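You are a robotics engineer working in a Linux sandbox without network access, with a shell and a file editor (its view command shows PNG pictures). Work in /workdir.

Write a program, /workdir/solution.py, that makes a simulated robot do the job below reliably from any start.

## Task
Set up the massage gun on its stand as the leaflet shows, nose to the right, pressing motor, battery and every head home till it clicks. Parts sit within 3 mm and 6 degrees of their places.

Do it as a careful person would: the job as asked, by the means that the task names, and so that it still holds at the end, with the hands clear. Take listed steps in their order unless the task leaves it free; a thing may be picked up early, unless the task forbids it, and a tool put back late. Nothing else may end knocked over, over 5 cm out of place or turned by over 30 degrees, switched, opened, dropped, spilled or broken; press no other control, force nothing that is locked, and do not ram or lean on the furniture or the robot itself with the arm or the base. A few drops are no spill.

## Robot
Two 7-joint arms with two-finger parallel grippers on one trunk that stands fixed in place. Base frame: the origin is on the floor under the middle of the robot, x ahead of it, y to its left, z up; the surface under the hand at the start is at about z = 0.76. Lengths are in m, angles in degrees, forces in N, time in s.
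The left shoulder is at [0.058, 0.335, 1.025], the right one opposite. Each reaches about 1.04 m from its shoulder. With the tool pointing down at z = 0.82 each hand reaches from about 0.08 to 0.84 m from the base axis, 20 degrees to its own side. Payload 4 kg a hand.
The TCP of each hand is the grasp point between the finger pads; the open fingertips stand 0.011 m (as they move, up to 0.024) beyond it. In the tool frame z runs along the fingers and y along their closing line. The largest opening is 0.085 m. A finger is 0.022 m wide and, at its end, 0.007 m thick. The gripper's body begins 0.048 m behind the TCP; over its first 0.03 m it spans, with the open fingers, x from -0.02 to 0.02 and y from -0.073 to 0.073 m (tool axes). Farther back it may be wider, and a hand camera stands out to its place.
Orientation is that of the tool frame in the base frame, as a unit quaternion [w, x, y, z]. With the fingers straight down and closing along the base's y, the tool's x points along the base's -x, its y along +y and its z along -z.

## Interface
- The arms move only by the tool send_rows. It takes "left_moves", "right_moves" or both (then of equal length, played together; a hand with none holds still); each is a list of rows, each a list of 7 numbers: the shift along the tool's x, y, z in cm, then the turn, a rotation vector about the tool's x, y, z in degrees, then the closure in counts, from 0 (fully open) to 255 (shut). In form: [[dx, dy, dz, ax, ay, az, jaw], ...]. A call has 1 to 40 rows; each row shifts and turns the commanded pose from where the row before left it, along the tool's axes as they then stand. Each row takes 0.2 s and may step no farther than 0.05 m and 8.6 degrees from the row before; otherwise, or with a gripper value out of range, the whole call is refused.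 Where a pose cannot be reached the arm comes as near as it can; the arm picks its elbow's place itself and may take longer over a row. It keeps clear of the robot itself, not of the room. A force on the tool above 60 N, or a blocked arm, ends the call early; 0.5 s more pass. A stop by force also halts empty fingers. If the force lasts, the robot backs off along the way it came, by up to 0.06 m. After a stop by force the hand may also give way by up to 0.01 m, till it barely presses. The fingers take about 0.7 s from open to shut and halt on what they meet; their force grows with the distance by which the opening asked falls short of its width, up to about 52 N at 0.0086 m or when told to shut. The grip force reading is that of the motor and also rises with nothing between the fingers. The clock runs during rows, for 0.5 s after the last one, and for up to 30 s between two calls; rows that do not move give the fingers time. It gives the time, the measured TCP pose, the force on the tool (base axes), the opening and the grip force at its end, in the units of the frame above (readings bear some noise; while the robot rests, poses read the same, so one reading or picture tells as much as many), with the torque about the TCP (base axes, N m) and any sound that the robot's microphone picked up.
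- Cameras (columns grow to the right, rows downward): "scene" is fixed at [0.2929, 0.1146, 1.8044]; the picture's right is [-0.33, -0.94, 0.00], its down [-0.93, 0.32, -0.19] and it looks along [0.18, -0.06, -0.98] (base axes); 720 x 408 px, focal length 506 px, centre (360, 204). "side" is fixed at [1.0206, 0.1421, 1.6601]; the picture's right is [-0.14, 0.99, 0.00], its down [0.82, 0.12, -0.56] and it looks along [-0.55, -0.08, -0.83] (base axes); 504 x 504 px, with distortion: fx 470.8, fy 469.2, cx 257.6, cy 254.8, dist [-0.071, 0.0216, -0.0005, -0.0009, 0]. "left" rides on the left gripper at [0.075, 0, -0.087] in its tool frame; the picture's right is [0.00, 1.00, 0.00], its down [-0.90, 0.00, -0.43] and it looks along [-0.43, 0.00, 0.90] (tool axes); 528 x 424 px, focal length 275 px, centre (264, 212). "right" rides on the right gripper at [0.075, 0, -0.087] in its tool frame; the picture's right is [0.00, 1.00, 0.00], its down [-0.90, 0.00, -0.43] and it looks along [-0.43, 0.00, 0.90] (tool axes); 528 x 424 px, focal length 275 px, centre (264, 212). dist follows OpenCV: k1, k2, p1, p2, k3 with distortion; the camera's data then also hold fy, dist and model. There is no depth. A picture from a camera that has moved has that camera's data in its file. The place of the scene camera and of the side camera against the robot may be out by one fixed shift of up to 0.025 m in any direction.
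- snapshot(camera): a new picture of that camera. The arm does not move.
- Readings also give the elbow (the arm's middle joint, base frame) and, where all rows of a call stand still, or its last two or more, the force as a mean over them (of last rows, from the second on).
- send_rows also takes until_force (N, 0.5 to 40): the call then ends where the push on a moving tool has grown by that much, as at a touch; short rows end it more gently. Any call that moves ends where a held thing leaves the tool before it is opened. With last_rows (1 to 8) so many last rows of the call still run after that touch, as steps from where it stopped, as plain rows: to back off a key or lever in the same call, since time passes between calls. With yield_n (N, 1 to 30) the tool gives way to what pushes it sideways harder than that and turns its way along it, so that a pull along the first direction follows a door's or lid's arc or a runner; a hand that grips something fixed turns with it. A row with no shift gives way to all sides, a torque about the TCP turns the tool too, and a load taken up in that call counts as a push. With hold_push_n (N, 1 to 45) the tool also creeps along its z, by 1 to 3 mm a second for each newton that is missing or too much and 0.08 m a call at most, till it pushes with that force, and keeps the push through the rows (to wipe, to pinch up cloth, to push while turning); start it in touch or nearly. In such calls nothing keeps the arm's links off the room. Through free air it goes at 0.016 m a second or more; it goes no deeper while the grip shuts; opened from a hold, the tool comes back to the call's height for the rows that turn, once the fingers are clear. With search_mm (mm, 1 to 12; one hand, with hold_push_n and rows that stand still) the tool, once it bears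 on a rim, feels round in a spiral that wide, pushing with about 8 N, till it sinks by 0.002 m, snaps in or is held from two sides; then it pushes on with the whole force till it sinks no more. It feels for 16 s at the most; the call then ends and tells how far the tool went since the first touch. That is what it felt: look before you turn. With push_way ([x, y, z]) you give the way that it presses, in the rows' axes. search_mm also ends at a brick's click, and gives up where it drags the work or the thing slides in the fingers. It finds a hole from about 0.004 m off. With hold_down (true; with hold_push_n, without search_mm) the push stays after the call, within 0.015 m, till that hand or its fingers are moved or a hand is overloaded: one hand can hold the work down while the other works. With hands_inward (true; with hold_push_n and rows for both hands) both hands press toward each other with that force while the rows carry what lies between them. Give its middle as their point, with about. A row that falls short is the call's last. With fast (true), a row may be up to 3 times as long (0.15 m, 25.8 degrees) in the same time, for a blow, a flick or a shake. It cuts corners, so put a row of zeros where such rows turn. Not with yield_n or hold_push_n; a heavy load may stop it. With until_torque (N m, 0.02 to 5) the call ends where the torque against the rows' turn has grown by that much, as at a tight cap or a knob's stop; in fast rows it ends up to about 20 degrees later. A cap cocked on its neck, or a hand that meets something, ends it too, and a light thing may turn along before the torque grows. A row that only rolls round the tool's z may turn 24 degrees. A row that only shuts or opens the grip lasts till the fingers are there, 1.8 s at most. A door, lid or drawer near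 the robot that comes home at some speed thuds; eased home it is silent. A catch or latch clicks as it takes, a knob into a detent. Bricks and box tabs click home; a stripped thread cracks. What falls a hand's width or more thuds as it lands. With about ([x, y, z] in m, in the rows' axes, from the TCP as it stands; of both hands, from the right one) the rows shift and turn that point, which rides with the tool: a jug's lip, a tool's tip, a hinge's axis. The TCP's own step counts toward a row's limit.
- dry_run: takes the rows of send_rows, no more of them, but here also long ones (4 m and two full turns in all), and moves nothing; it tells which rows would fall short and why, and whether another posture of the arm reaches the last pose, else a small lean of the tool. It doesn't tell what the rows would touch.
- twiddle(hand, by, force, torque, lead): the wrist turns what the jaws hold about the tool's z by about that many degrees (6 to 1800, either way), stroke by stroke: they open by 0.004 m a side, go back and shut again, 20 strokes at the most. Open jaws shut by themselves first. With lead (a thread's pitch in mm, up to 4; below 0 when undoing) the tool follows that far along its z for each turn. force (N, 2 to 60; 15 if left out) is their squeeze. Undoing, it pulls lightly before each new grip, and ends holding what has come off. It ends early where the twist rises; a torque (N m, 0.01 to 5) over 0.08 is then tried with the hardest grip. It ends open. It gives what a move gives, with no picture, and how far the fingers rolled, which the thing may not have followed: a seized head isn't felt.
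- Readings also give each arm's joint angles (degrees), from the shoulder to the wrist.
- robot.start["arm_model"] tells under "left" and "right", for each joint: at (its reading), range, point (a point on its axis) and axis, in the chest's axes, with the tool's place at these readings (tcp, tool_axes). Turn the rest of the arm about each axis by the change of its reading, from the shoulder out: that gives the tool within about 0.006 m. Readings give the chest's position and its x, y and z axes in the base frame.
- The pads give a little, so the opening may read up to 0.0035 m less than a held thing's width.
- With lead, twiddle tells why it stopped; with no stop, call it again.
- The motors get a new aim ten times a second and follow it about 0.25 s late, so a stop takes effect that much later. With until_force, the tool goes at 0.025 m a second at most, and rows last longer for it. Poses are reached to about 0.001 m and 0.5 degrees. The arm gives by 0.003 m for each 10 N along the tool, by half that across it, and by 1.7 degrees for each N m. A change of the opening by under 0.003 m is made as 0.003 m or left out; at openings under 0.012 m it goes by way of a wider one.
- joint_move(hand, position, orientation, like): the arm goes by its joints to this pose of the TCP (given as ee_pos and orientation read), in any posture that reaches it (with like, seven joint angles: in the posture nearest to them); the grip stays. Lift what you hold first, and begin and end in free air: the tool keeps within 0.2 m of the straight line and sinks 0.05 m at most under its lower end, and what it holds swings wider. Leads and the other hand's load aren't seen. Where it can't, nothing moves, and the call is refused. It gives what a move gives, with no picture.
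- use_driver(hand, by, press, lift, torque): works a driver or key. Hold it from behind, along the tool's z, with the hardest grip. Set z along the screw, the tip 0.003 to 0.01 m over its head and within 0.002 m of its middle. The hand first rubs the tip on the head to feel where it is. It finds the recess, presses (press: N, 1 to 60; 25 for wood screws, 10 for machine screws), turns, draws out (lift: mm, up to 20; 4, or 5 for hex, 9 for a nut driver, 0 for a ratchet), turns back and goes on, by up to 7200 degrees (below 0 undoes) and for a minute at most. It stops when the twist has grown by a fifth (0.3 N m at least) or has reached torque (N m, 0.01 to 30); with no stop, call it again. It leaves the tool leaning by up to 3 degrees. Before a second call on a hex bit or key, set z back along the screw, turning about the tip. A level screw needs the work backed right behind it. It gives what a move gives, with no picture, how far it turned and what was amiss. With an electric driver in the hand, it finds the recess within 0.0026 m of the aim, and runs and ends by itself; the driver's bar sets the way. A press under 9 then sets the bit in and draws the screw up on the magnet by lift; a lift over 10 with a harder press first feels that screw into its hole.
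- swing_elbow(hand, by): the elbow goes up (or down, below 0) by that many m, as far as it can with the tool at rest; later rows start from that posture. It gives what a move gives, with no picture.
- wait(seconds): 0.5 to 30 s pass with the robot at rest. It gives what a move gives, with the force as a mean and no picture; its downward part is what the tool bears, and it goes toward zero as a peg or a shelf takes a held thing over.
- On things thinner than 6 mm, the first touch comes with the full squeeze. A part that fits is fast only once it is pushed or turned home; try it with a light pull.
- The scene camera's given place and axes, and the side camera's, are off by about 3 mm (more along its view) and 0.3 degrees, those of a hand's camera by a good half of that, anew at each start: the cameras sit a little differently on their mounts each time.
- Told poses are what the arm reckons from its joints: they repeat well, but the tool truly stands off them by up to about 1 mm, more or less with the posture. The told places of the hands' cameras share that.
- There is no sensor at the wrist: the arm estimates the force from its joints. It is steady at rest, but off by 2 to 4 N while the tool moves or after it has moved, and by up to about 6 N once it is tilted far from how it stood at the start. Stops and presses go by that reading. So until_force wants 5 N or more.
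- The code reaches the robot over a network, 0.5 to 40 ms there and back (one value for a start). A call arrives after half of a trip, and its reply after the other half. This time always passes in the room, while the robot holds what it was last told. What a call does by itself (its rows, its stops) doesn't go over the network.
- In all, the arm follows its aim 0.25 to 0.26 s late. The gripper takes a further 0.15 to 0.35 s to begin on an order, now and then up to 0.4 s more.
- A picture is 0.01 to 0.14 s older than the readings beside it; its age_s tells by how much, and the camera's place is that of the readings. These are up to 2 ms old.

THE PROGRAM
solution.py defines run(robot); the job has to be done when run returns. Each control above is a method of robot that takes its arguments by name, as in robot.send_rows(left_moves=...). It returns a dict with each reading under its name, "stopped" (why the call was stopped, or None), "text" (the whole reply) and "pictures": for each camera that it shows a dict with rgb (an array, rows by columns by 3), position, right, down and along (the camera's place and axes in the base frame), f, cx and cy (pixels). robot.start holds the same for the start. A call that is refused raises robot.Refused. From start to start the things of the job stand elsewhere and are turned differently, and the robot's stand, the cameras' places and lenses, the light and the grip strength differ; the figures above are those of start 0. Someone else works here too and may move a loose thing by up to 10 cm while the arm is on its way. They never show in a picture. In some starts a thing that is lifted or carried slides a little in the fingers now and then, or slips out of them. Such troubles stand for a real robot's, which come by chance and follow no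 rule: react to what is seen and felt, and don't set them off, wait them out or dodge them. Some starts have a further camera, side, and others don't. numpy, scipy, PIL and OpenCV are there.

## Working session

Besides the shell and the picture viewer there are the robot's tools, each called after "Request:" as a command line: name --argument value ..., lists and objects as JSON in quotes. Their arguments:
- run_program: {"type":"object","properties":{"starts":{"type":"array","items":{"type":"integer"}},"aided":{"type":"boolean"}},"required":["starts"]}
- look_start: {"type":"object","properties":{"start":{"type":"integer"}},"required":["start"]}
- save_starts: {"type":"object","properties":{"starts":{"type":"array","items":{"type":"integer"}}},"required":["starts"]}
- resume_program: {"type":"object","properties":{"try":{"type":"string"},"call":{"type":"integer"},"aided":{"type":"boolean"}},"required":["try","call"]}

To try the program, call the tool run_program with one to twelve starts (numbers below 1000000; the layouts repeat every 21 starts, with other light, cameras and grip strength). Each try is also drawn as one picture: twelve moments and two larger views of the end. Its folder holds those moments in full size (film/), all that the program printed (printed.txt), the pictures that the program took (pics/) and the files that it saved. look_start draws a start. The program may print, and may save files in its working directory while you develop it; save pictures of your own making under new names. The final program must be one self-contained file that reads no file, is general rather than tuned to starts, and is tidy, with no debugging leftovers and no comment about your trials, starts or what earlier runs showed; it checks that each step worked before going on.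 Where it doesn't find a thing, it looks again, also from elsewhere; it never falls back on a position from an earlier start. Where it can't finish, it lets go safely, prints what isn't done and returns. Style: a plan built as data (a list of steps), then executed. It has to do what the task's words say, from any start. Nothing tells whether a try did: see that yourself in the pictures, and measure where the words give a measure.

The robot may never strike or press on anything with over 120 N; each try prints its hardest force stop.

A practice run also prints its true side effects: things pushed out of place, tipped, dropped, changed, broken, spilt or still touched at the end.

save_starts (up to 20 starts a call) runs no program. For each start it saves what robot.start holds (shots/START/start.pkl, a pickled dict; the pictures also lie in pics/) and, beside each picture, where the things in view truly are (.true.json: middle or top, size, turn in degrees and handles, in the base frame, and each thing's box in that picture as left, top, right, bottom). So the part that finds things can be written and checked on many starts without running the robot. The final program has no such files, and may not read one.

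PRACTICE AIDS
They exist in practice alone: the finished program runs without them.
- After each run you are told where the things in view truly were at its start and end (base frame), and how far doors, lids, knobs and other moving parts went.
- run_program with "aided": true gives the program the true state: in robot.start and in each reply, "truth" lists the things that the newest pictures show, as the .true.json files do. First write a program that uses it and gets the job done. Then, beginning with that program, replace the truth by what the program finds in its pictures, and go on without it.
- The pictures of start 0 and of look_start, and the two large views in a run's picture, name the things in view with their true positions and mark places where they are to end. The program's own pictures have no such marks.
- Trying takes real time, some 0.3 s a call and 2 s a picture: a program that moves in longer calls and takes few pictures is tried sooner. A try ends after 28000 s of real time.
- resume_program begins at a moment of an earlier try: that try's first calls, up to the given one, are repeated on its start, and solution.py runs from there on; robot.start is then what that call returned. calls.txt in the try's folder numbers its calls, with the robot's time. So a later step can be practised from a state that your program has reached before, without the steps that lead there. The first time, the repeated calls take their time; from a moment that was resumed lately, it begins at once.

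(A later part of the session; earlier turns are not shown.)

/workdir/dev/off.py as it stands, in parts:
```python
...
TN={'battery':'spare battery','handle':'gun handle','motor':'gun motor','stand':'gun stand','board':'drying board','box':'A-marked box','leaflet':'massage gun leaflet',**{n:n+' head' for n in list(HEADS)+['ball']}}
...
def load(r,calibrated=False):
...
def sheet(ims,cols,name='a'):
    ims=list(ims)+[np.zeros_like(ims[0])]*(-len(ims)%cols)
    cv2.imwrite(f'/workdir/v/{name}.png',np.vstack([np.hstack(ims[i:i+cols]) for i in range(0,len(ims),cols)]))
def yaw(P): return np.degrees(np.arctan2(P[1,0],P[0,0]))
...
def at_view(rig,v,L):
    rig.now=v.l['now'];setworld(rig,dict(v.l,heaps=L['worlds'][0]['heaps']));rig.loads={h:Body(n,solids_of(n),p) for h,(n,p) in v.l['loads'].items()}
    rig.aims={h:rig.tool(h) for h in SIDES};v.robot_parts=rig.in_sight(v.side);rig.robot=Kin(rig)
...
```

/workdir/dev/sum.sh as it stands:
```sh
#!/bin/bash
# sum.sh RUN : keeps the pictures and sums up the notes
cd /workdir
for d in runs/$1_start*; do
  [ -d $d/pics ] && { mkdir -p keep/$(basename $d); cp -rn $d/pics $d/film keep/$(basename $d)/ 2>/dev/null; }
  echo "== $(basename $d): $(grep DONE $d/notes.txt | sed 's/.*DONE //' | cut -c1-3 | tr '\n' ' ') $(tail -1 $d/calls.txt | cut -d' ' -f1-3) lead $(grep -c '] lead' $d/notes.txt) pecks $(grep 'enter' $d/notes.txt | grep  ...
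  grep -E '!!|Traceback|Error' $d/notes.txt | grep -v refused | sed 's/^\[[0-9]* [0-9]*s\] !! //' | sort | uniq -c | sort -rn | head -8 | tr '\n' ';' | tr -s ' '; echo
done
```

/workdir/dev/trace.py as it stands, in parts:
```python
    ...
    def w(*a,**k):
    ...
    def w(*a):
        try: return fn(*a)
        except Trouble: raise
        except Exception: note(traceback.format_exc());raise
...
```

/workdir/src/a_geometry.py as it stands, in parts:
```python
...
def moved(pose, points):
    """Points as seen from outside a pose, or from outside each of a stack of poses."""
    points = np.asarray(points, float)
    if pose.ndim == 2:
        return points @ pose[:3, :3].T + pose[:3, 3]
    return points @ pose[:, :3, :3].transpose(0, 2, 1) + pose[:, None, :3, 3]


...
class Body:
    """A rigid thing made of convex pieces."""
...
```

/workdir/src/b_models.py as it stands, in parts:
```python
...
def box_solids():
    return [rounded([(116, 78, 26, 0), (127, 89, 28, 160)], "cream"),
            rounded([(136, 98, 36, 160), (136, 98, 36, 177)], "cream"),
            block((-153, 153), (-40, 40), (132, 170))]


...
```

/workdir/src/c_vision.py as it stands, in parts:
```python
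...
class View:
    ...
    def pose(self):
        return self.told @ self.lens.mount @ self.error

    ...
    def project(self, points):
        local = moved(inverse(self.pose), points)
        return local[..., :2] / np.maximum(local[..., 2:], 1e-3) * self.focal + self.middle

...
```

Request:
run_program --starts '[19,20,1,3,6,7,9,11]' --aided true

```text
start 19: the program ran to its end; ended at 1032 s after 636 calls; force stops 0; side effects: none; picture: runs/026_start19/film.png
truly, at the start (base frame, m): gun stand middle [0.666, -0.028, 0.79], turned -91.0 degrees; gun handle middle [0.61, -0.257, 0.836], turned -16.0 degrees; gun motor middle [0.617, 0.232, 0.819], turned -91.0 degrees; spare battery middle [0.747, -0.269, 0.793], turned -161.0 degrees; flat head middle [0.687, -0.238, 0.808], turned -1.0 degrees; bullet head middle [0.723, -0.329, 0.786], turned -100.0 degrees; fork head middle [0.557, -0.328, 0.771], turned 177.0 degrees; wedge head middle [0.695, 0.261, 0.814], turned -1.0 degrees; thumb head middle [0.769, 0.18, 0.814], turned -1.0 degrees; cushion head middle [0.694, 0.181, 0.812], turned -1.0 degrees; ball head middle [0.77, 0.26, 0.818], turned -1.0 degrees
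truly, at the end (base frame, m): gun stand middle [0.666, -0.028, 0.79], turned -91.0 degrees; gun handle middle [0.703, 0.012, 0.842], turned 44.0 degrees; gun motor middle [0.703, 0.009, 0.925], turned -91.0 degrees; spare battery middle [0.701, -0.133, 0.816], turned 170.0 degrees; flat head middle [0.635, 0.098, 0.816], turned 19.0 degrees; bullet head middle [0.634, 0.048, 0.825], turned 169.0 degrees; fork head middle [0.633, -0.002, 0.824], turned 89.0 degrees; wedge head middle [0.632, -0.052, 0.822], turned -92.0 degrees; thumb head middle [0.631, -0.102, 0.822], turned 88.0 degrees; cushion head middle [0.63, -0.152, 0.82], turned 8.0 degrees; ball head middle [0.701, -0.089, 0.932], turned 178.0 degrees; red gym shorts middle [0.702, 0.466, 0.79], its own corners (two of the hem, then the upper outer ends) [[0.658, 0.353, 0.785], [0.631, 0.468, 0.761], [0.778, 0.502, 0.762], [0.678, 0.332, 0.767]], the middle of its top edge [0.825, 0.431, 0.776], 19% lying open
truly, parts that move: grey latch tongue turns from 0 (shut) to 20 (open) degrees: 0 at the start, 0 to 0 on the way, 0 at the end; A-marked box front latch turns from 0 (shut) to 165 (open) degrees: 165 at the start, 165 to 165 on the way, 165 at the end; collar grip turns from 0 (shut) to 40 (open) degrees: -0 at the start, -0 to -0 on the way, -0 at the end; kitchen scale tare button slides from 0 (shut) to 2 (open) mm: -0 at the start, -0 to -0 on the way, -0 at the end

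start 20: the program ran to its end; ended at 1003 s after 638 calls; force stops 0; side effects: none; picture: runs/026_start20/film.png
truly, at the start (base frame, m): gun stand middle [0.664, -0.059, 0.79], turned -93.0 degrees; gun handle middle [0.608, -0.295, 0.836], turned -133.0 degrees; gun motor middle [0.623, 0.202, 0.819], turned -93.0 degrees; spare battery middle [0.766, -0.335, 0.793], turned 164.0 degrees; flat head middle [0.728, -0.262, 0.789], turned -31.0 degrees; bullet head middle [0.675, -0.35, 0.817], turned -3.0 degrees; fork head middle [0.608, -0.426, 0.771], turned 167.0 degrees; wedge head middle [0.702, 0.23, 0.814], turned -3.0 degrees; thumb head middle [0.773, 0.146, 0.814], turned -3.0 degrees; cushion head middle [0.698, 0.15, 0.812], turned -3.0 degrees; ball head middle [0.777, 0.226, 0.818], turned -3.0 degrees
truly, at the end (base frame, m): gun stand middle [0.664, -0.059, 0.79], turned -93.0 degrees; gun handle middle [0.703, -0.021, 0.842], turned -124.0 degrees; gun motor middle [0.702, -0.024, 0.925], turned -92.0 degrees; spare battery middle [0.695, -0.165, 0.816], turned 150.0 degrees; flat head middle [0.637, 0.068, 0.816], turned -137.0 degrees; bullet head middle [0.634, 0.018, 0.825], turned 52.0 degrees; fork head middle [0.632, -0.032, 0.824], turned -94.0 degrees; wedge head middle [0.629, -0.082, 0.822], turned -93.0 degrees; thumb head middle [0.627, -0.132, 0.822], turned 87.0 degrees; cushion head middle [0.625, -0.182, 0.82], turned 2.0 degrees; ball head middle [0.699, -0.121, 0.932], turned 177.0 degrees; red gym shorts middle [0.702, 0.416, 0.79], its own corners (two of the hem, then the upper outer ends) [[0.658, 0.303, 0.785], [0.631, 0.418, 0.761], [0.778, 0.452, 0.762], [0.678, 0.282, 0.767]],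 the middle of its top edge [0.825, 0.381, 0.776], 19% lying open
truly, parts that move: kitchen scale tare button slides from 0 (shut) to 2 (open) mm: -0 at the start, -0 to -0 on the way, -0 at the end; grey latch tongue turns from 0 (shut) to 20 (open) degrees: 0 at the start, 0 to 0 on the way, 0 at the end; A-marked box front latch turns from 0 (shut) to 165 (open) degrees: 165 at the start, 165 to 165 on the way, 165 at the end; collar grip turns from 0 (shut) to 40 (open) degrees: -0 at the start, -0 to -0 on the way, -0 at the end

start 1: the program ran to its end; ended at 913 s after 569 calls; force stops 0; side effects: none; picture: runs/026_start1/film.png
truly, at the start (base frame, m): gun stand middle [0.608, -0.027, 0.79], turned -89.0 degrees; gun handle middle [0.709, -0.334, 0.836], turned 80.0 degrees; gun motor middle [0.549, 0.23, 0.819], turned -89.0 degrees; spare battery middle [0.776, -0.328, 0.786], turned -32.0 degrees; flat head middle [0.6, -0.225, 0.788], turned -117.0 degrees; bullet head middle [0.64, -0.317, 0.817], turned 1.0 degrees; fork head middle [0.519, -0.254, 0.782], turned -80.0 degrees; wedge head middle [0.626, 0.263, 0.814], turned 1.0 degrees; thumb head middle [0.703, 0.185, 0.814], turned 1.0 degrees; cushion head middle [0.628, 0.183, 0.812], turned 1.0 degrees; ball head middle [0.701, 0.265, 0.818], turned 1.0 degrees; drying board middle [0.633, -0.027, 0.779], turned -89.0 degrees; grey latch tongue middle [0.773, -0.174, 0.904], turned to 0.0 degrees (shut 0.0, open 20.0); A-marked box front latch middle [0.783, -0.174, 0.911], turned to 165.0 degrees (shut 0.0, open 165.0); red gym shorts middle [0.652, 0.466, 0.79], its own corners (two of the hem, then the upper outer ends) [[0.608, 0.353, 0.785], [0.581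, 0.468, 0.761], [0.728, 0.502, 0.762], [0.628, 0.332, 0.767]], the middle of its top edge [0.775, 0.431, 0.776], 19% lying open
truly, at the end (base frame, m): gun stand middle [0.609, -0.027, 0.79], turned -89.0 degrees; gun handle middle [0.644, 0.014, 0.842], turned 129.0 degrees; gun motor middle [0.644, 0.011, 0.925], turned -88.0 degrees; spare battery middle [0.647, -0.131, 0.817], turned -99.0 degrees; flat head middle [0.572, 0.097, 0.816], turned -173.0 degrees; bullet head middle [0.573, 0.047, 0.825], turned 43.0 degrees; fork head middle [0.574, -0.003, 0.824], turned 91.0 degrees; wedge head middle [0.575, -0.053, 0.822], turned -88.0 degrees; thumb head middle [0.577, -0.103, 0.822], turned 93.0 degrees; cushion head middle [0.578, -0.153, 0.82], turned 16.0 degrees; ball head middle [0.647, -0.086, 0.932], turned -179.0 degrees; red gym shorts middle [0.652, 0.466, 0.79], its own corners (two of the hem, then the upper outer ends) [[0.608, 0.353, 0.785], [0.581, 0.468, 0.761], [0.728, 0.502, 0.762], [0.628, 0.332, 0.767]], the middle of its top edge [0.775, 0.431, 0.776], 19% lying open
truly, parts that move: grey latch tongue turns from 0 (shut) to 20 (open) degrees: 0 at the start, 0 to 0 on the way, 0 at the end; A-marked box front latch turns from 0 (shut) to 165 (open) degrees: 165 at the start, 165 to 165 on the way, 165 at the end; collar grip turns from 0 (shut) to 40 (open) degrees: -0 at the start, -0 to -0 on the way, -0 at the end; kitchen scale tare button slides from 0 (shut) to 2 (open) mm: -0 at the start, -0 to -0 on the way, -0 at the end

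start 3: the program ran to its end; ended at 1052 s after 630 calls; force stops 0; side effects: none; picture: runs/026_start3/film.png
truly, at the start (base frame, m): gun stand middle [0.618, -0.117, 0.79], turned -90.0 degrees; gun handle middle [0.544, -0.325, 0.836], turned 0.0 degrees; gun motor middle [0.564, 0.142, 0.819], turned -90.0 degrees; spare battery middle [0.717, -0.379, 0.793], turned 135.0 degrees; flat head middle [0.593, -0.355, 0.788], turned -143.0 degrees; bullet head middle [0.696, -0.527, 0.772], turned -84.0 degrees; fork head middle [0.522, -0.445, 0.777], turned 29.0 degrees; wedge head middle [0.641, 0.173, 0.814], turned 0.0 degrees; thumb head middle [0.717, 0.094, 0.814], turned 0.0 degrees; cushion head middle [0.642, 0.093, 0.812], turned 0.0 degrees; ball head middle [0.716, 0.174, 0.818], turned 0.0 degrees; grey latch tongue middle [0.773, -0.274, 0.904], turned to 0.0 degrees (shut 0.0, open 20.0); A-marked box front latch middle [0.783, -0.274, 0.911], turned to 165.0 degrees (shut 0.0, open 165.0); drying board middle [0.643, -0.117, 0.779], turned -90.0 degrees; red gym shorts middle [0.652, 0.366, 0.79], its own corners (two of the hem, then the upper outer ends) [[0.608, 0.253, 0.785], [0.581, 0.368, 0.761], [0.728, 0.402, 0.762], [0.628, 0.232, 0.767]], the middle of its top edge [0.775, 0.331, 0.776], 19% lying open
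truly, at the end (base frame, m): gun stand middle [0.619, -0.116, 0.79], turned -90.0 degrees; gun handle middle [0.655, -0.076, 0.842], turned 13.0 degrees; gun motor middle [0.655, -0.079, 0.925], turned -90.0 degrees; spare battery middle [0.656, -0.221, 0.816], turned 160.0 degrees; flat head middle [0.585, 0.008, 0.816], turned 176.0 degrees; bullet head middle [0.584, -0.041, 0.825], turned -164.0 degrees; fork head middle [0.585, -0.091, 0.824], turned 90.0 degrees; wedge head middle [0.585, -0.141, 0.822], turned -90.0 degrees; thumb head middle [0.585, -0.191, 0.822], turned 90.0 degrees; cushion head middle [0.586, -0.241, 0.82], turned 6.0 degrees; ball head middle [0.655, -0.176, 0.932], turned 179.0 degrees; red gym shorts middle [0.652, 0.366, 0.79], its own corners (two of the hem, then the upper outer ends) [[0.608, 0.253, 0.785], [0.581, 0.368, 0.761], [0.728, 0.402, 0.762], [0.628, 0.232, 0.767]], the middle of its top edge [0.775, 0.331, 0.776], 19% lying open
truly, parts that move: grey latch tongue turns from 0 (shut) to 20 (open) degrees: 0 at the start, 0 to 0 on the way, 0 at the end; A-marked box front latch turns from 0 (shut) to 165 (open) degrees: 165 at the start, 165 to 165 on the way, 165 at the end; kitchen scale tare button slides from 0 (shut) to 2 (open) mm: -0 at the start, -0 to -0 on the way, -0 at the end; collar grip turns from 0 (shut) to 40 (open) degrees: -0 at the start, -0 to -0 on the way, -0 at the end

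start 6: the program ran to its end; ended at 1601 s after 898 calls; force stops 1, the hardest at 60 N; side effects: box tipped; box was pushed out of place; picture: runs/026_start6/film.png
truly, at the start (base frame, m): gun stand middle [0.658, -0.06, 0.79], turned -89.0 degrees; gun handle middle [0.616, -0.296, 0.836], turned -90.0 degrees; gun motor middle [0.598, 0.197, 0.819], turned -89.0 degrees; spare battery middle [0.81, -0.379, 0.79], turned -20.0 degrees; flat head middle [0.732, -0.263, 0.789], turned -35.0 degrees; bullet head middle [0.738, -0.312, 0.786], turned 136.0 degrees; fork head middle [0.647, -0.356, 0.785], turned 7.0 degrees; wedge head middle [0.675, 0.23, 0.814], turned 1.0 degrees; thumb head middle [0.752, 0.152, 0.814], turned 1.0 degrees; cushion head middle [0.677, 0.15, 0.812], turned 1.0 degrees; ball head middle [0.75, 0.232, 0.818], turned 1.0 degrees
truly, at the end (base frame, m): gun stand middle [0.658, -0.06, 0.79], turned -89.0 degrees; gun handle middle [0.693, -0.02, 0.842], turned -75.0 degrees; gun motor middle [0.693, -0.023, 0.925], turned -88.0 degrees; spare battery middle [0.697, -0.164, 0.816], turned 83.0 degrees; flat head middle [0.621, 0.064, 0.816], turned -114.0 degrees; bullet head middle [0.622, 0.014, 0.825], turned 80.0 degrees; fork head middle [0.624, -0.036, 0.824], turned 91.0 degrees; wedge head middle [0.625, -0.086, 0.822], turned -89.0 degrees; thumb head middle [0.626, -0.136, 0.822], turned 94.0 degrees; cushion head middle [0.627, -0.186, 0.82], turned 0.0 degrees; ball head middle [0.697, -0.12, 0.932], turned -179.0 degrees; red gym shorts middle [0.702, 0.416, 0.79], its own corners (two of the hem, then the upper outer ends) [[0.658, 0.303, 0.785], [0.631, 0.418, 0.761], [0.778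, 0.452, 0.762], [0.678, 0.282, 0.767]], the middle of its top edge [0.825, 0.381, 0.776], 19% lying open
truly, parts that move: grey latch tongue turns from 0 (shut) to 20 (open) degrees: 0 at the start, 0 to 0 on the way, 0 at the end; A-marked box front latch turns from 0 (shut) to 165 (open) degrees: 165 at the start, 164.7 to 165 on the way, 165 at the end; kitchen scale tare button slides from 0 (shut) to 2 (open) mm: -0 at the start, -0 to -0 on the way, -0 at the end; collar grip turns from 0 (shut) to 40 (open) degrees: -0 at the start, -0 to -0 on the way, -0 at the end; collar grip turns from 0 (shut) to 40 (open) degrees: -0 at the start, -0 to -0 on the way, -0 at the end; collar grip turns from 0 (shut) to 40 (open) degrees: -0 at the start, -0 to -0 on the way, -0 at the end; A-marked box rear latch turns from 0 (shut) to 165 (open) degrees: 165 at the start, 165 to 165 on the way, 165 at the end; grey latch tongue turns from 0 (shut) to 20 (open) degrees: 0 at the start, 0 to 0 on the way, 0 at the end
Not done: install the battery (the right arm was stopped on its way).
Not done: install the bullet (no grasp gets at the bullet).

start 7: the program ran to its end; ended at 878 s after 541 calls; force stops 0; side effects: none; picture: runs/026_start7/film.png
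truly, at the start (base frame, m): gun stand middle [0.57, -0.065, 0.79], turned -90.0 degrees; gun handle middle [0.517, -0.275, 0.836], turned -90.0 degrees; gun motor middle [0.517, 0.194, 0.819], turned -90.0 degrees; spare battery middle [0.755, -0.388, 0.779], turned -23.0 degrees; flat head middle [0.595, -0.275, 0.808], turned 0.0 degrees; bullet head middle [0.595, -0.355, 0.817], turned 0.0 degrees; fork head middle [0.473, -0.398, 0.777], turned -167.0 degrees; wedge head middle [0.595, 0.225, 0.814], turned 0.0 degrees; thumb head middle [0.67, 0.145, 0.814], turned 0.0 degrees; cushion head middle [0.595, 0.145, 0.812], turned 0.0 degrees; ball head middle [0.67, 0.225, 0.818], turned 0.0 degrees; grey latch tongue middle [0.723, -0.224, 0.904], turned to 0.0 degrees (shut 0.0, open 20.0); A-marked box front latch middle [0.733, -0.224, 0.911], turned to 165.0 degrees (shut 0.0, open 165.0); drying board middle [0.595, -0.065, 0.779], turned -90.0 degrees; red gym shorts middle [0.602, 0.416, 0.79], its own corners (two of the hem, then the upper outer ends) [[0.558, 0.303, 0.785], [0.531, 0.418, 0.761], [0.678, 0.452, 0.762], [0.578, 0.282, 0.767]], the middle of its top edge [0.725, 0.381, 0.776], 19% lying open
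truly, at the end (base frame, m): gun stand middle [0.571, -0.065, 0.79], turned -90.0 degrees; gun handle middle [0.607, -0.025, 0.842], turned -70.0 degrees; gun motor middle [0.607, -0.028, 0.925], turned -90.0 degrees; spare battery middle [0.606, -0.17, 0.816], turned 9.0 degrees; flat head middle [0.537, 0.061, 0.816], turned 29.0 degrees; bullet head middle [0.537, 0.01, 0.825], turned 60.0 degrees; fork head middle [0.537, -0.04, 0.824], turned 90.0 degrees; wedge head middle [0.536, -0.09, 0.822], turned -89.0 degrees; thumb head middle [0.537, -0.14, 0.822], turned 92.0 degrees; cushion head middle [0.536, -0.19, 0.82], turned 10.0 degrees; ball head middle [0.607, -0.125, 0.932], turned 180.0 degrees; red gym shorts middle [0.602, 0.416, 0.79], its own corners (two of the hem, then the upper outer ends) [[0.558, 0.303, 0.785], [0.531, 0.418, 0.761], [0.678, 0.452, 0.762], [0.578, 0.282, 0.767]], the middle of its top edge [0.725, 0.381, 0.776], 19% lying open
truly, parts that move: grey latch tongue turns from 0 (shut) to 20 (open) degrees: 0 at the start, 0 to 0 on the way, 0 at the end; A-marked box front latch turns from 0 (shut) to 165 (open) degrees: 165 at the start, 165 to 165 on the way, 165 at the end; kitchen scale tare button slides from 0 (shut) to 2 (open) mm: -0 at the start, -0 to -0 on the way, -0 at the end; collar grip turns from 0 (shut) to 40 (open) degrees: -0 at the start, -0 to -0 on the way, -0 at the end

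start 9: the program ran to its end; ended at 937 s after 572 calls; force stops 0; side effects: none; picture: runs/026_start9/film.png
truly, at the start (base frame, m): gun stand middle [0.624, 0.091, 0.79], turned -89.0 degrees; gun handle middle [0.551, -0.114, 0.836], turned 38.0 degrees; gun motor middle [0.565, 0.348, 0.819], turned -89.0 degrees; spare battery middle [0.717, -0.208, 0.793], turned -40.0 degrees; flat head middle [0.612, -0.108, 0.789], turned -85.0 degrees; bullet head middle [0.604, -0.181, 0.803], turned 124.0 degrees; fork head middle [0.611, -0.244, 0.783], turned -4.0 degrees; wedge head middle [0.642, 0.381, 0.814], turned 1.0 degrees; thumb head middle [0.719, 0.303, 0.814], turned 1.0 degrees; cushion head middle [0.644, 0.301, 0.812], turned 1.0 degrees; ball head middle [0.717, 0.383, 0.818], turned 1.0 degrees; grey latch tongue middle [0.773, -0.074, 0.904], turned to 0.0 degrees (shut 0.0, open 20.0); A-marked box front latch middle [0.783, -0.074, 0.911], turned to 165.0 degrees (shut 0.0, open 165.0); red gym shorts middle [0.652, 0.566, 0.79], its own corners (two of the hem, then the upper outer ends) [[0.608, 0.453, 0.785], [0.581, 0.568, 0.761], [0.728, 0.602, 0.762], [0.628, 0.432, 0.767]], the middle of its top edge [0.775, 0.531, 0.776], 19% lying open; drying board middle [0.649, 0.091, 0.779], turned -89.0 degrees
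truly, at the end (base frame, m): gun stand middle [0.624, 0.091, 0.79], turned -89.0 degrees; gun handle middle [0.659, 0.132, 0.842], turned 68.0 degrees; gun motor middle [0.659, 0.129, 0.925], turned -88.0 degrees; spare battery middle [0.663, -0.013, 0.816], turned 150.0 degrees; flat head middle [0.588, 0.215, 0.816], turned -151.0 degrees; bullet head middle [0.589, 0.165, 0.825], turned -109.0 degrees; fork head middle [0.589, 0.115, 0.824], turned 91.0 degrees; wedge head middle [0.591, 0.065, 0.822], turned -87.0 degrees; thumb head middle [0.592, 0.015, 0.823], turned -89.0 degrees; cushion head middle [0.593, -0.035, 0.82], turned -7.0 degrees; ball head middle [0.663, 0.032, 0.932], turned -178.0 degrees; red gym shorts middle [0.652, 0.566, 0.79], its own corners (two of the hem, then the upper outer ends) [[0.608, 0.453, 0.785], [0.581, 0.568, 0.761], [0.728, 0.602, 0.762], [0.628, 0.432, 0.767]], the middle of its top edge [0.775, 0.531, 0.776], 19% lying open
truly, parts that move: grey latch tongue turns from 0 (shut) to 20 (open) degrees: 0 at the start, 0 to 0 on the way, 0 at the end; A-marked box front latch turns from 0 (shut) to 165 (open) degrees: 165 at the start, 165 to 165 on the way, 165 at the end; kitchen scale tare button slides from 0 (shut) to 2 (open) mm: -0 at the start, -0 to -0 on the way, -0 at the end

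start 11: the program ran to its end; ended at 1306 s after 748 calls; force stops 0; side effects: none; picture: runs/026_start11/film.png
truly, at the start (base frame, m): gun stand middle [0.65, -0.128, 0.79], turned 100.0 degrees; gun handle middle [0.567, -0.325, 0.836], turned -90.0 degrees; gun motor middle [0.567, 0.144, 0.819], turned -90.0 degrees; spare battery middle [0.74, -0.385, 0.793], turned -87.0 degrees; flat head middle [0.645, -0.325, 0.808], turned 0.0 degrees; bullet head middle [0.645, -0.405, 0.817], turned 0.0 degrees; fork head middle [0.565, -0.405, 0.815], turned 0.0 degrees; wedge head middle [0.645, 0.175, 0.814], turned 0.0 degrees; thumb head middle [0.72, 0.095, 0.814], turned 0.0 degrees; cushion head middle [0.645, 0.095, 0.812], turned 0.0 degrees; ball head middle [0.72, 0.175, 0.818], turned 0.0 degrees; grey latch tongue middle [0.773, -0.274, 0.904], turned to 0.0 degrees (shut 0.0, open 20.0); A-marked box front latch middle [0.783, -0.274, 0.911], turned to 165.0 degrees (shut 0.0, open 165.0); drying board middle [0.645, -0.115, 0.779], turned -90.0 degrees
truly, at the end (base frame, m): gun stand middle [0.629, -0.105, 0.79], turned -101.0 degrees; gun handle middle [0.672, -0.073, 0.842], turned -64.0 degrees; gun motor middle [0.672, -0.076, 0.925], turned -101.0 degrees; spare battery middle [0.644, -0.215, 0.816], turned 82.0 degrees; flat head middle [0.62, 0.024, 0.816], turned 34.0 degrees; bullet head middle [0.61, -0.025, 0.825], turned 29.0 degrees; fork head middle [0.601, -0.074, 0.824], turned 78.0 degrees; wedge head middle [0.591, -0.123, 0.822], turned -100.0 degrees; thumb head middle [0.582, -0.172, 0.822], turned 78.0 degrees; cushion head middle [0.572, -0.222, 0.82], turned 6.0 degrees; ball head middle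 [0.653, -0.171, 0.932], turned 168.0 degrees; red gym shorts middle [0.652, 0.366, 0.79], its own corners (two of the hem, then the upper outer ends) [[0.608, 0.253, 0.785], [0.581, 0.368, 0.761], [0.728, 0.402, 0.762], [0.628, 0.232, 0.767]], the middle of its top edge [0.775, 0.331, 0.776], 19% lying open
truly, parts that move: grey latch tongue turns from 0 (shut) to 20 (open) degrees: 0 at the start, 0 to 0 on the way, 0 at the end; A-marked box front latch turns from 0 (shut) to 165 (open) degrees: 165 at the start, 165 to 165 on the way, 165 at the end; kitchen scale tare button slides from 0 (shut) to 2 (open) mm: -0 at the start, -0 to -0 on the way, -0 at the end; collar grip turns from 0 (shut) to 40 (open) degrees: -0 at the start, -0 to -0 on the way, -0 at the end
Not done: face the stand (it still stands askew).
```

```bash
cd /workdir; dev/sum.sh 026; grep -v -E "press |enter |measure |lead |refused" runs/026_start6/notes.txt | cut -c1-210 | head -90
```

```text
== 026_start1: bat han mot bal for wed thu cus bul fla  567 912.6 s lead 2 pecks 0

== 026_start11: bat han mot bal for wed thu cus bul fla  747 1306.2 s lead 1 pecks 1
 1 the ball has slid in the fingers; 1 it still stands askew;
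== 026_start19: bat han mot bal for wed thu cus bul fla  631 1032.2 s lead 5 pecks 0

== 026_start20: bat han mot bal for wed thu cus bul fla  631 1003.4 s lead 7 pecks 1
 1 the handle doesn't go home;
== 026_start3: bat han mot bal for wed thu cus bul fla  628 1052.2 s lead 2 pecks 1
 1 the ball doesn't find its way in;
== 026_start6: han mot bal for wed thu cus fla bat bul  892 1601.2 s lead 6 pecks 0
 10 no grasp gets at the bullet; 8 the right arm was stopped on its way; 5 no grasp gets at the flat; 2 the handle doesn't go home; 2 the battery is nowhere to be seen; 1 the fingers missed the battery; 1 the battery has slipped out of the fingers;
== 026_start7: bat han mot bal for wed thu cus bul fla  540 878.1 s lead 1 pecks 0
 1 the fingers missed the battery;
== 026_start9: bat han mot bal for wed thu cus bul fla  571 937.4 s lead 1 pecks 1

[18 34s] locate flat q0.58 err[-1.3 1.2 -0.3] t77/75
[18 34s] locate bullet q0.29 err[-0.5 1.0 -0.1] t95/92
[18 34s] locate fork q0.27 err[-0.1 2.5 1.4] t102/100
[18 34s] locate wedge q0.58 err[-0.2 -0.2 0.8] t0/0
[18 34s] locate thumb q0.68 err[-0.3 0.2 1.0] t0/0
[18 34s] locate motor q0.35 err[-1.0 0.1 1.1] t0/0
[18 34s] locate cushion q0.78 err[-0.4 0.1 0.6] t0/0
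[18 34s] locate handle q0.58 err[-0.5 0.8 -0.4] t0/0
[18 34s] locate battery q0.59 err[-0.0 2.5 -0.1] t67/68
[18 34s] locate ball q0.58 err[-0.1 -0.1 -0.1] t0/0
[45 106s] locate battery q0.41 err[1.1 0.5 -0.8] t67/68
[45 106s] locate bullet q0.59 err[0.2 0.1 -2.0] t92/92
[45 106s] next_move battery direct r0.7 p30 z44 w38+20
[52 120s]    * send_rows 9 touch
[52 121s] MISS battery off(tool) [-18.4 -1.6 -49.6] F [0.4 -2.3 0.7] w48.8 z [0.6 0.2 -0.8] err[0.9 0.8 -0.4] t67/68
[55 126s] !! the fingers missed the battery
[64 139s] locate battery q-0.32 err[9.9 -21.8 -17.4] t84/68
[74 157s] locate battery q-0.33 err[-57.5 -31.1 9.3] t34/67
[92 192s] locate battery q0.00 err[290.0 543.0 54.8] t0/67
[92 192s] !! the battery is nowhere to be seen
[102 211s] locate battery q-0.35 err[-38.9 -29.4 14.5] t113/67
[121 247s] locate battery q0.00 err[290.0 553.0 47.8] t0/67
[121 247s] !! the battery is nowhere to be seen
[131 266s] locate battery q-0.29 err[-65.8 -5.9 8.8] t89/67
[149 297s] locate battery q0.02 err[-54.1 -29.0 -16.4] t95/67
[154 310s]    * joint_move  stopped (right hand): the arm was blocked; the commanded pose is now the measured one
[154 314s] !! the right arm was stopped on its way
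[155 314s]    * joint_move  stopped (right hand): the arm was blocked; the commanded pose is now the measured one
[155 316s] !! the right arm was stopped on its way
[156 316s]    * joint_move  stopped (right hand): the arm was blocked; the commanded pose is now the measured one
[156 317s] !! the right arm was stopped on its way
[157 317s]    * joint_move  stopped (right hand): the arm was blocked (hand on something outside); the commanded pose is now the measured one
[157 319s] !! the right arm was stopped on its way
[158 319s]    * joint_move  stopped (right hand): the arm was blocked; the commanded pose is now the measured one
[158 321s] !! the right arm was stopped on its way
[159 321s]    * joint_move  stopped (right hand): the arm was blocked; the commanded pose is now the measured one
[159 323s] !! the right arm was stopped on its way
[159 323s] !! the right arm was stopped on its way
[161 324s]    * joint_move  stopped (right hand): the force on the tool passed its limit at 60 N (the readings are from after the stop); the commanded pose is now the measured on
[161 326s] !! the right arm was stopped on its way
[167 333s] locate handle q0.48 err[-0.0 -0.4 -0.3] t0/0
[167 333s] locate fork q0.66 err[0.3 0.4 0.6] t99/100
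[167 333s] next_move handle direct r0.5 p15 z82 w42+20
[175 346s] grasp handle w42.1/42 err[0.7 -0.2 -0.5] t0/0
[199 377s] !! the handle doesn't go home
[224 406s] !! the handle doesn't go home
[232 414s] locate handle q0.44 err[0.3 1.2 0.6] t0/0
[232 414s] next_move handle direct l0.2 p15 z82 w42+20
[242 434s] grasp handle w42.1/42 err[0.3 -0.1 0.5] t0/0
[262 465s] install DONE handle
[274 486s] locate motor q0.45 err[0.6 0.7 -0.2] t0/0
[274 486s] locate wedge q0.75 err[0.7 -0.1 0.1] t0/0
[274 486s] locate cushion q0.69 err[0.8 0.2 -0.6] t0/0
[274 486s] next_move motor direct r0.7 p30 z28 w52+20
[285 508s] grasp motor w51.5/52 err[0.3 1.2 -0.3] t1/0
[313 542s] install DONE motor
[323 557s] locate ball q0.51 err[1.0 0.2 -0.8] t0/0
[323 557s] locate wedge q0.75 err[0.4 -0.2 -0.1] t0/0
[323 557s] locate thumb q0.72 err[0.5 -0.3 0.5] t1/0
[323 557s] locate cushion q0.80 err[0.3 -0.1 -0.3] t0/0
[323 557s] next_move ball direct r0.9 p45 z47 w46+20
[334 577s] grasp ball w45.2/46 err[1.0 -0.2 -1.2] t0/0
[365 628s] grasp motor w51.5/52 err[0.5 -1.4 -0.0] t0/0
[366 629s] steady left
[385 652s] install DONE ball
[391 660s] locate fork q0.56 err[0.0 2.0 -0.7] t100/100
[391 660s] locate bullet q0.46 err[-0.2 1.2 -0.9] t92/92
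[391 660s] next_move fork SHOVE r0.7 [10.4 -59.1 0.0] z[-0.0 -0.4 -0.9]
[404 707s] locate fork q0.59 err[-0.0 1.2 -0.5] t114/114
[404 707s] locate battery q0.45 err[2.5 3.3 -2.5] t89/90
[404 707s] next_move fork direct r2.2 p75 z41 w36+20
[411 725s] grasp fork w35.9/36 err[-0.0 1.0 -0.8] t113/114
[445 778s] install DONE fork
[452 787s] locate wedge q0.78 err[0.6 -0.0 -0.1] t0/0
[452 787s] locate thumb q0.67 err[0.8 -0.3 0.1] t0/0
[452 787s] locate cushion q0.85 err[0.8 -0.0 0.3] t0/0
[452 787s] next_move wedge direct l2.6 p15 z54 w34+20
[459 802s] grasp wedge w33.9/34 err[-0.4 0.1 -0.2] t0/0
[493 852s] install DONE wedge
[502 864s] locate thumb q0.75 err[0.6 -0.3 0.6] t0/0
[502 864s] locate cushion q0.84 err[0.5 -0.1 0.1] t0/0
[502 864s] next_move thumb direct r1.4 p45 z44 w21+20
[513 889s] grasp thumb w20.7/21 err[0.6 -0.7 0.0] t0/0
[549 938s] install DONE thumb
[556 948s] locate cushion q0.85 err[0.5 -0.0 0.0] t0/0
[556 948s] next_move cushion direct r0.6 p30 z35 w36+20
[567 970s] grasp cushion w35.5/36 err[0.6 -0.4 0.1] t1/0
[599 1013s] install DONE cushion
[605 1022s] locate bullet q0.47 err[0.6 0.6 -1.3] t92/92
[605 1022s] locate flat q0.66 err[0.6 1.2 -0.1] t75/75
```

View /workdir/runs/026_start6/film.png

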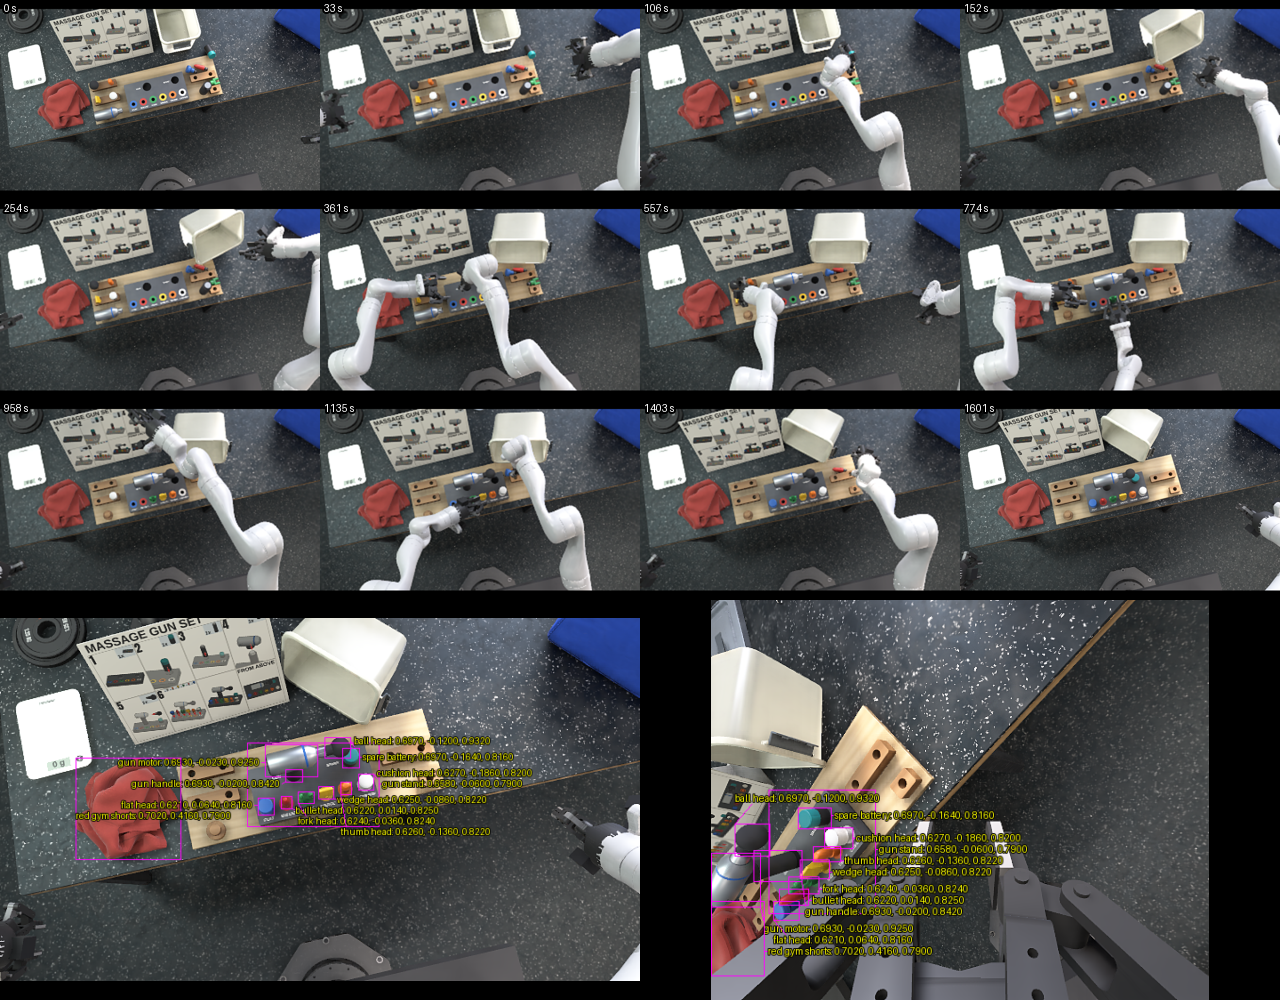

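```bash
cd /workdir; cat > dev/t40.py <<'EOF'
exec(open('/workdir/dev/off.py').read())
for d in sorted(glob.glob('/workdir/runs/0[12][89062]_start*')):
    if not os.path.exists(d+'/log.pkl') or '010' in d: continue
    L=pickle.load(open(d+'/log.pkl','rb'));w=L['worlds'][0];T=w['truth'];s=d.split('/')[-1]
    for n in ('box','leaflet'):
        t=T.get(TN[n])
        if n not in w['world']: s+=f' {n} MISSING';continue
        if t is None: continue
        P=w['world'][n];s+=f" | {n} d{((P[:2,3]-t['centre'][:2])*1000).round()} yaw {yaw(P):.0f}/{t.get('turn',t.get('turned',t.get('turn_deg')))}"
    print(s)
print(T[TN['box']])
EOF
sed -i '1a import os' dev/t40.py; python3 dev/t40.py; sed -n 44,66p runs/026_start6/calls.txt | tr '\n' ';'; grep -n -E "^\[(4[5-9]|5[0-9]|6[0-4]) " runs/026_start6/notes.txt | cut -c1-200
```

```text
018_start0 | box d[3. 1.] yaw -0/None | leaflet d[5. 3.] yaw -87/None
018_start10
018_start2 | box d[1. 0.] yaw 0/None | leaflet d[1. 0.] yaw -87/None
018_start4 | leaflet d[1. 2.] yaw -90/None
018_start5 | leaflet d[1. 1.] yaw -95/None
018_start8
019_start10
019_start11 | leaflet d[ 0. -2.] yaw -86/None
019_start12 | leaflet d[3. 2.] yaw -88/None
019_start13 | leaflet d[0. 1.] yaw -93/None
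019_start14 | leaflet d[ 5. -1.] yaw -92/None
019_start15 | leaflet d[ 1. -1.] yaw -92/None
019_start16 | box d[ 1. -1.] yaw -0/None | leaflet d[ 1. -1.] yaw -88/None
019_start5 | leaflet d[1. 1.] yaw -95/None
020_start14 | leaflet d[ 5. -1.] yaw -92/None
020_start17 | leaflet d[3. 1.] yaw -88/None
020_start18 | box d[ 4. -0.] yaw -0/None | leaflet d[4. 0.] yaw -89/None
026_start1 | box d[-0. -1.] yaw -0/None | leaflet d[ 2. -3.] yaw -92/None
026_start11 | leaflet d[ 0. -2.] yaw -86/None
026_start19
026_start20 | leaflet d[ 3. -2.] yaw -93/None
026_start3 | leaflet d[2. 0.] yaw -89/None
026_start6
026_start7 | leaflet d[0. 0.] yaw -90/None
026_start9 | box d[ 1. -1.] yaw 0/None | leaflet d[3. 1.] yaw -95/None
{'name': 'A-marked box', 'centre': [0.923, -0.074, 0.848], 'size': [0.283, 0.196, 0.177], 'yaw': 0.0, 'tilt': 0, 'foot_top_z': [0.76, 0.937]}
44 106.5 s wait;45 106.5 s snapshot;46 111.8 s send_rows;47 112.7 s joint_move;48 117.7 s joint_move;49 118.7 s wait;50 118.7 s snapshot;51 119.5 s send_rows;52 121.0 s send_rows;53 122.5 s send_rows;54 123.2 s send_rows;55 126.3 s send_rows;56 128.2 s joint_move;57 129.2 s wait;58 129.2 s snapshot;59 130.4 s joint_move;60 133.3 s joint_move;61 136.9 s joint_move;62 137.7 s joint_move;63 138.7 s wait;64 138.7 s snapshot;65 143.4 s joint_move;66 144.4 s wait;11:[45 106s] locate battery q0.41 err[1.1 0.5 -0.8] t67/68
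12:[45 106s] locate bullet q0.59 err[0.2 0.1 -2.0] t92/92
13:[45 106s] next_move battery direct r0.7 p30 z44 w38+20
14:[52 120s]    * send_rows 9 touch
15:[52 121s] MISS battery off(tool) [-18.4 -1.6 -49.6] F [0.4 -2.3 0.7] w48.8 z [0.6 0.2 -0.8] err[0.9 0.8 -0.4] t67/68
16:[55 126s] !! the fingers missed the battery
17:[64 139s] locate battery q-0.32 err[9.9 -21.8 -17.4] t84/68
```

```bash
cd /workdir; cat > dev/t41.py <<'EOF'
exec(open('/workdir/dev/off.py').read())
rig,V,L=load(sys.argv[1],True)
print('box',L['worlds'][0]['world']['box'][:3,3],yaw(L['worlds'][0]['world']['box']),[ (v.l['call'],v.l['truth'].get(TN['box'],{}).get('centre')) for v in V[:16] if TN['box'] in v.l['truth']][:6])
ims=[]
for c in map(int,sys.argv[2:]):
    v=min(V,key=lambda v:abs(v.l['call']-c));at_view(rig,v,L)
    im=(v.rgb[:,:,::-1]**0.8*255).astype(np.uint8).copy()
    b=Body('box',box_solids(),L['worlds'][0]['world']['box'])
    for s in b.solids:
        P=moved(b.pose,s.points);ok=(P-v.eye)@v.pose[:3,2]>0.01 if hasattr(v,'pose') else np.ones(len(P),bool)
        for p in v.project(P[ok]): cv2.circle(im,tuple(np.clip(p,-9999,9999).round().astype(int).tolist()),2,(255,0,255),-1)
    cv2.putText(im,str(v.l['call']),(5,20),0,0.7,(0,255,255),2);ims.append(im)
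sheet(ims,3)
EOF
python3 dev/t41.py 026_start6 12 15 18 45 50 58
```

```text
box [ 0.97 -0.22  0.76] -0.2968771038609353 [(25, [0.973, -0.224, 0.848]), (30, [0.973, -0.224, 0.848]), (34, [0.973, -0.224, 0.848]), (39, [0.973, -0.224, 0.848]), (45, [0.973, -0.224, 0.848]), (50, [0.908, -0.394, 0.875])]
```

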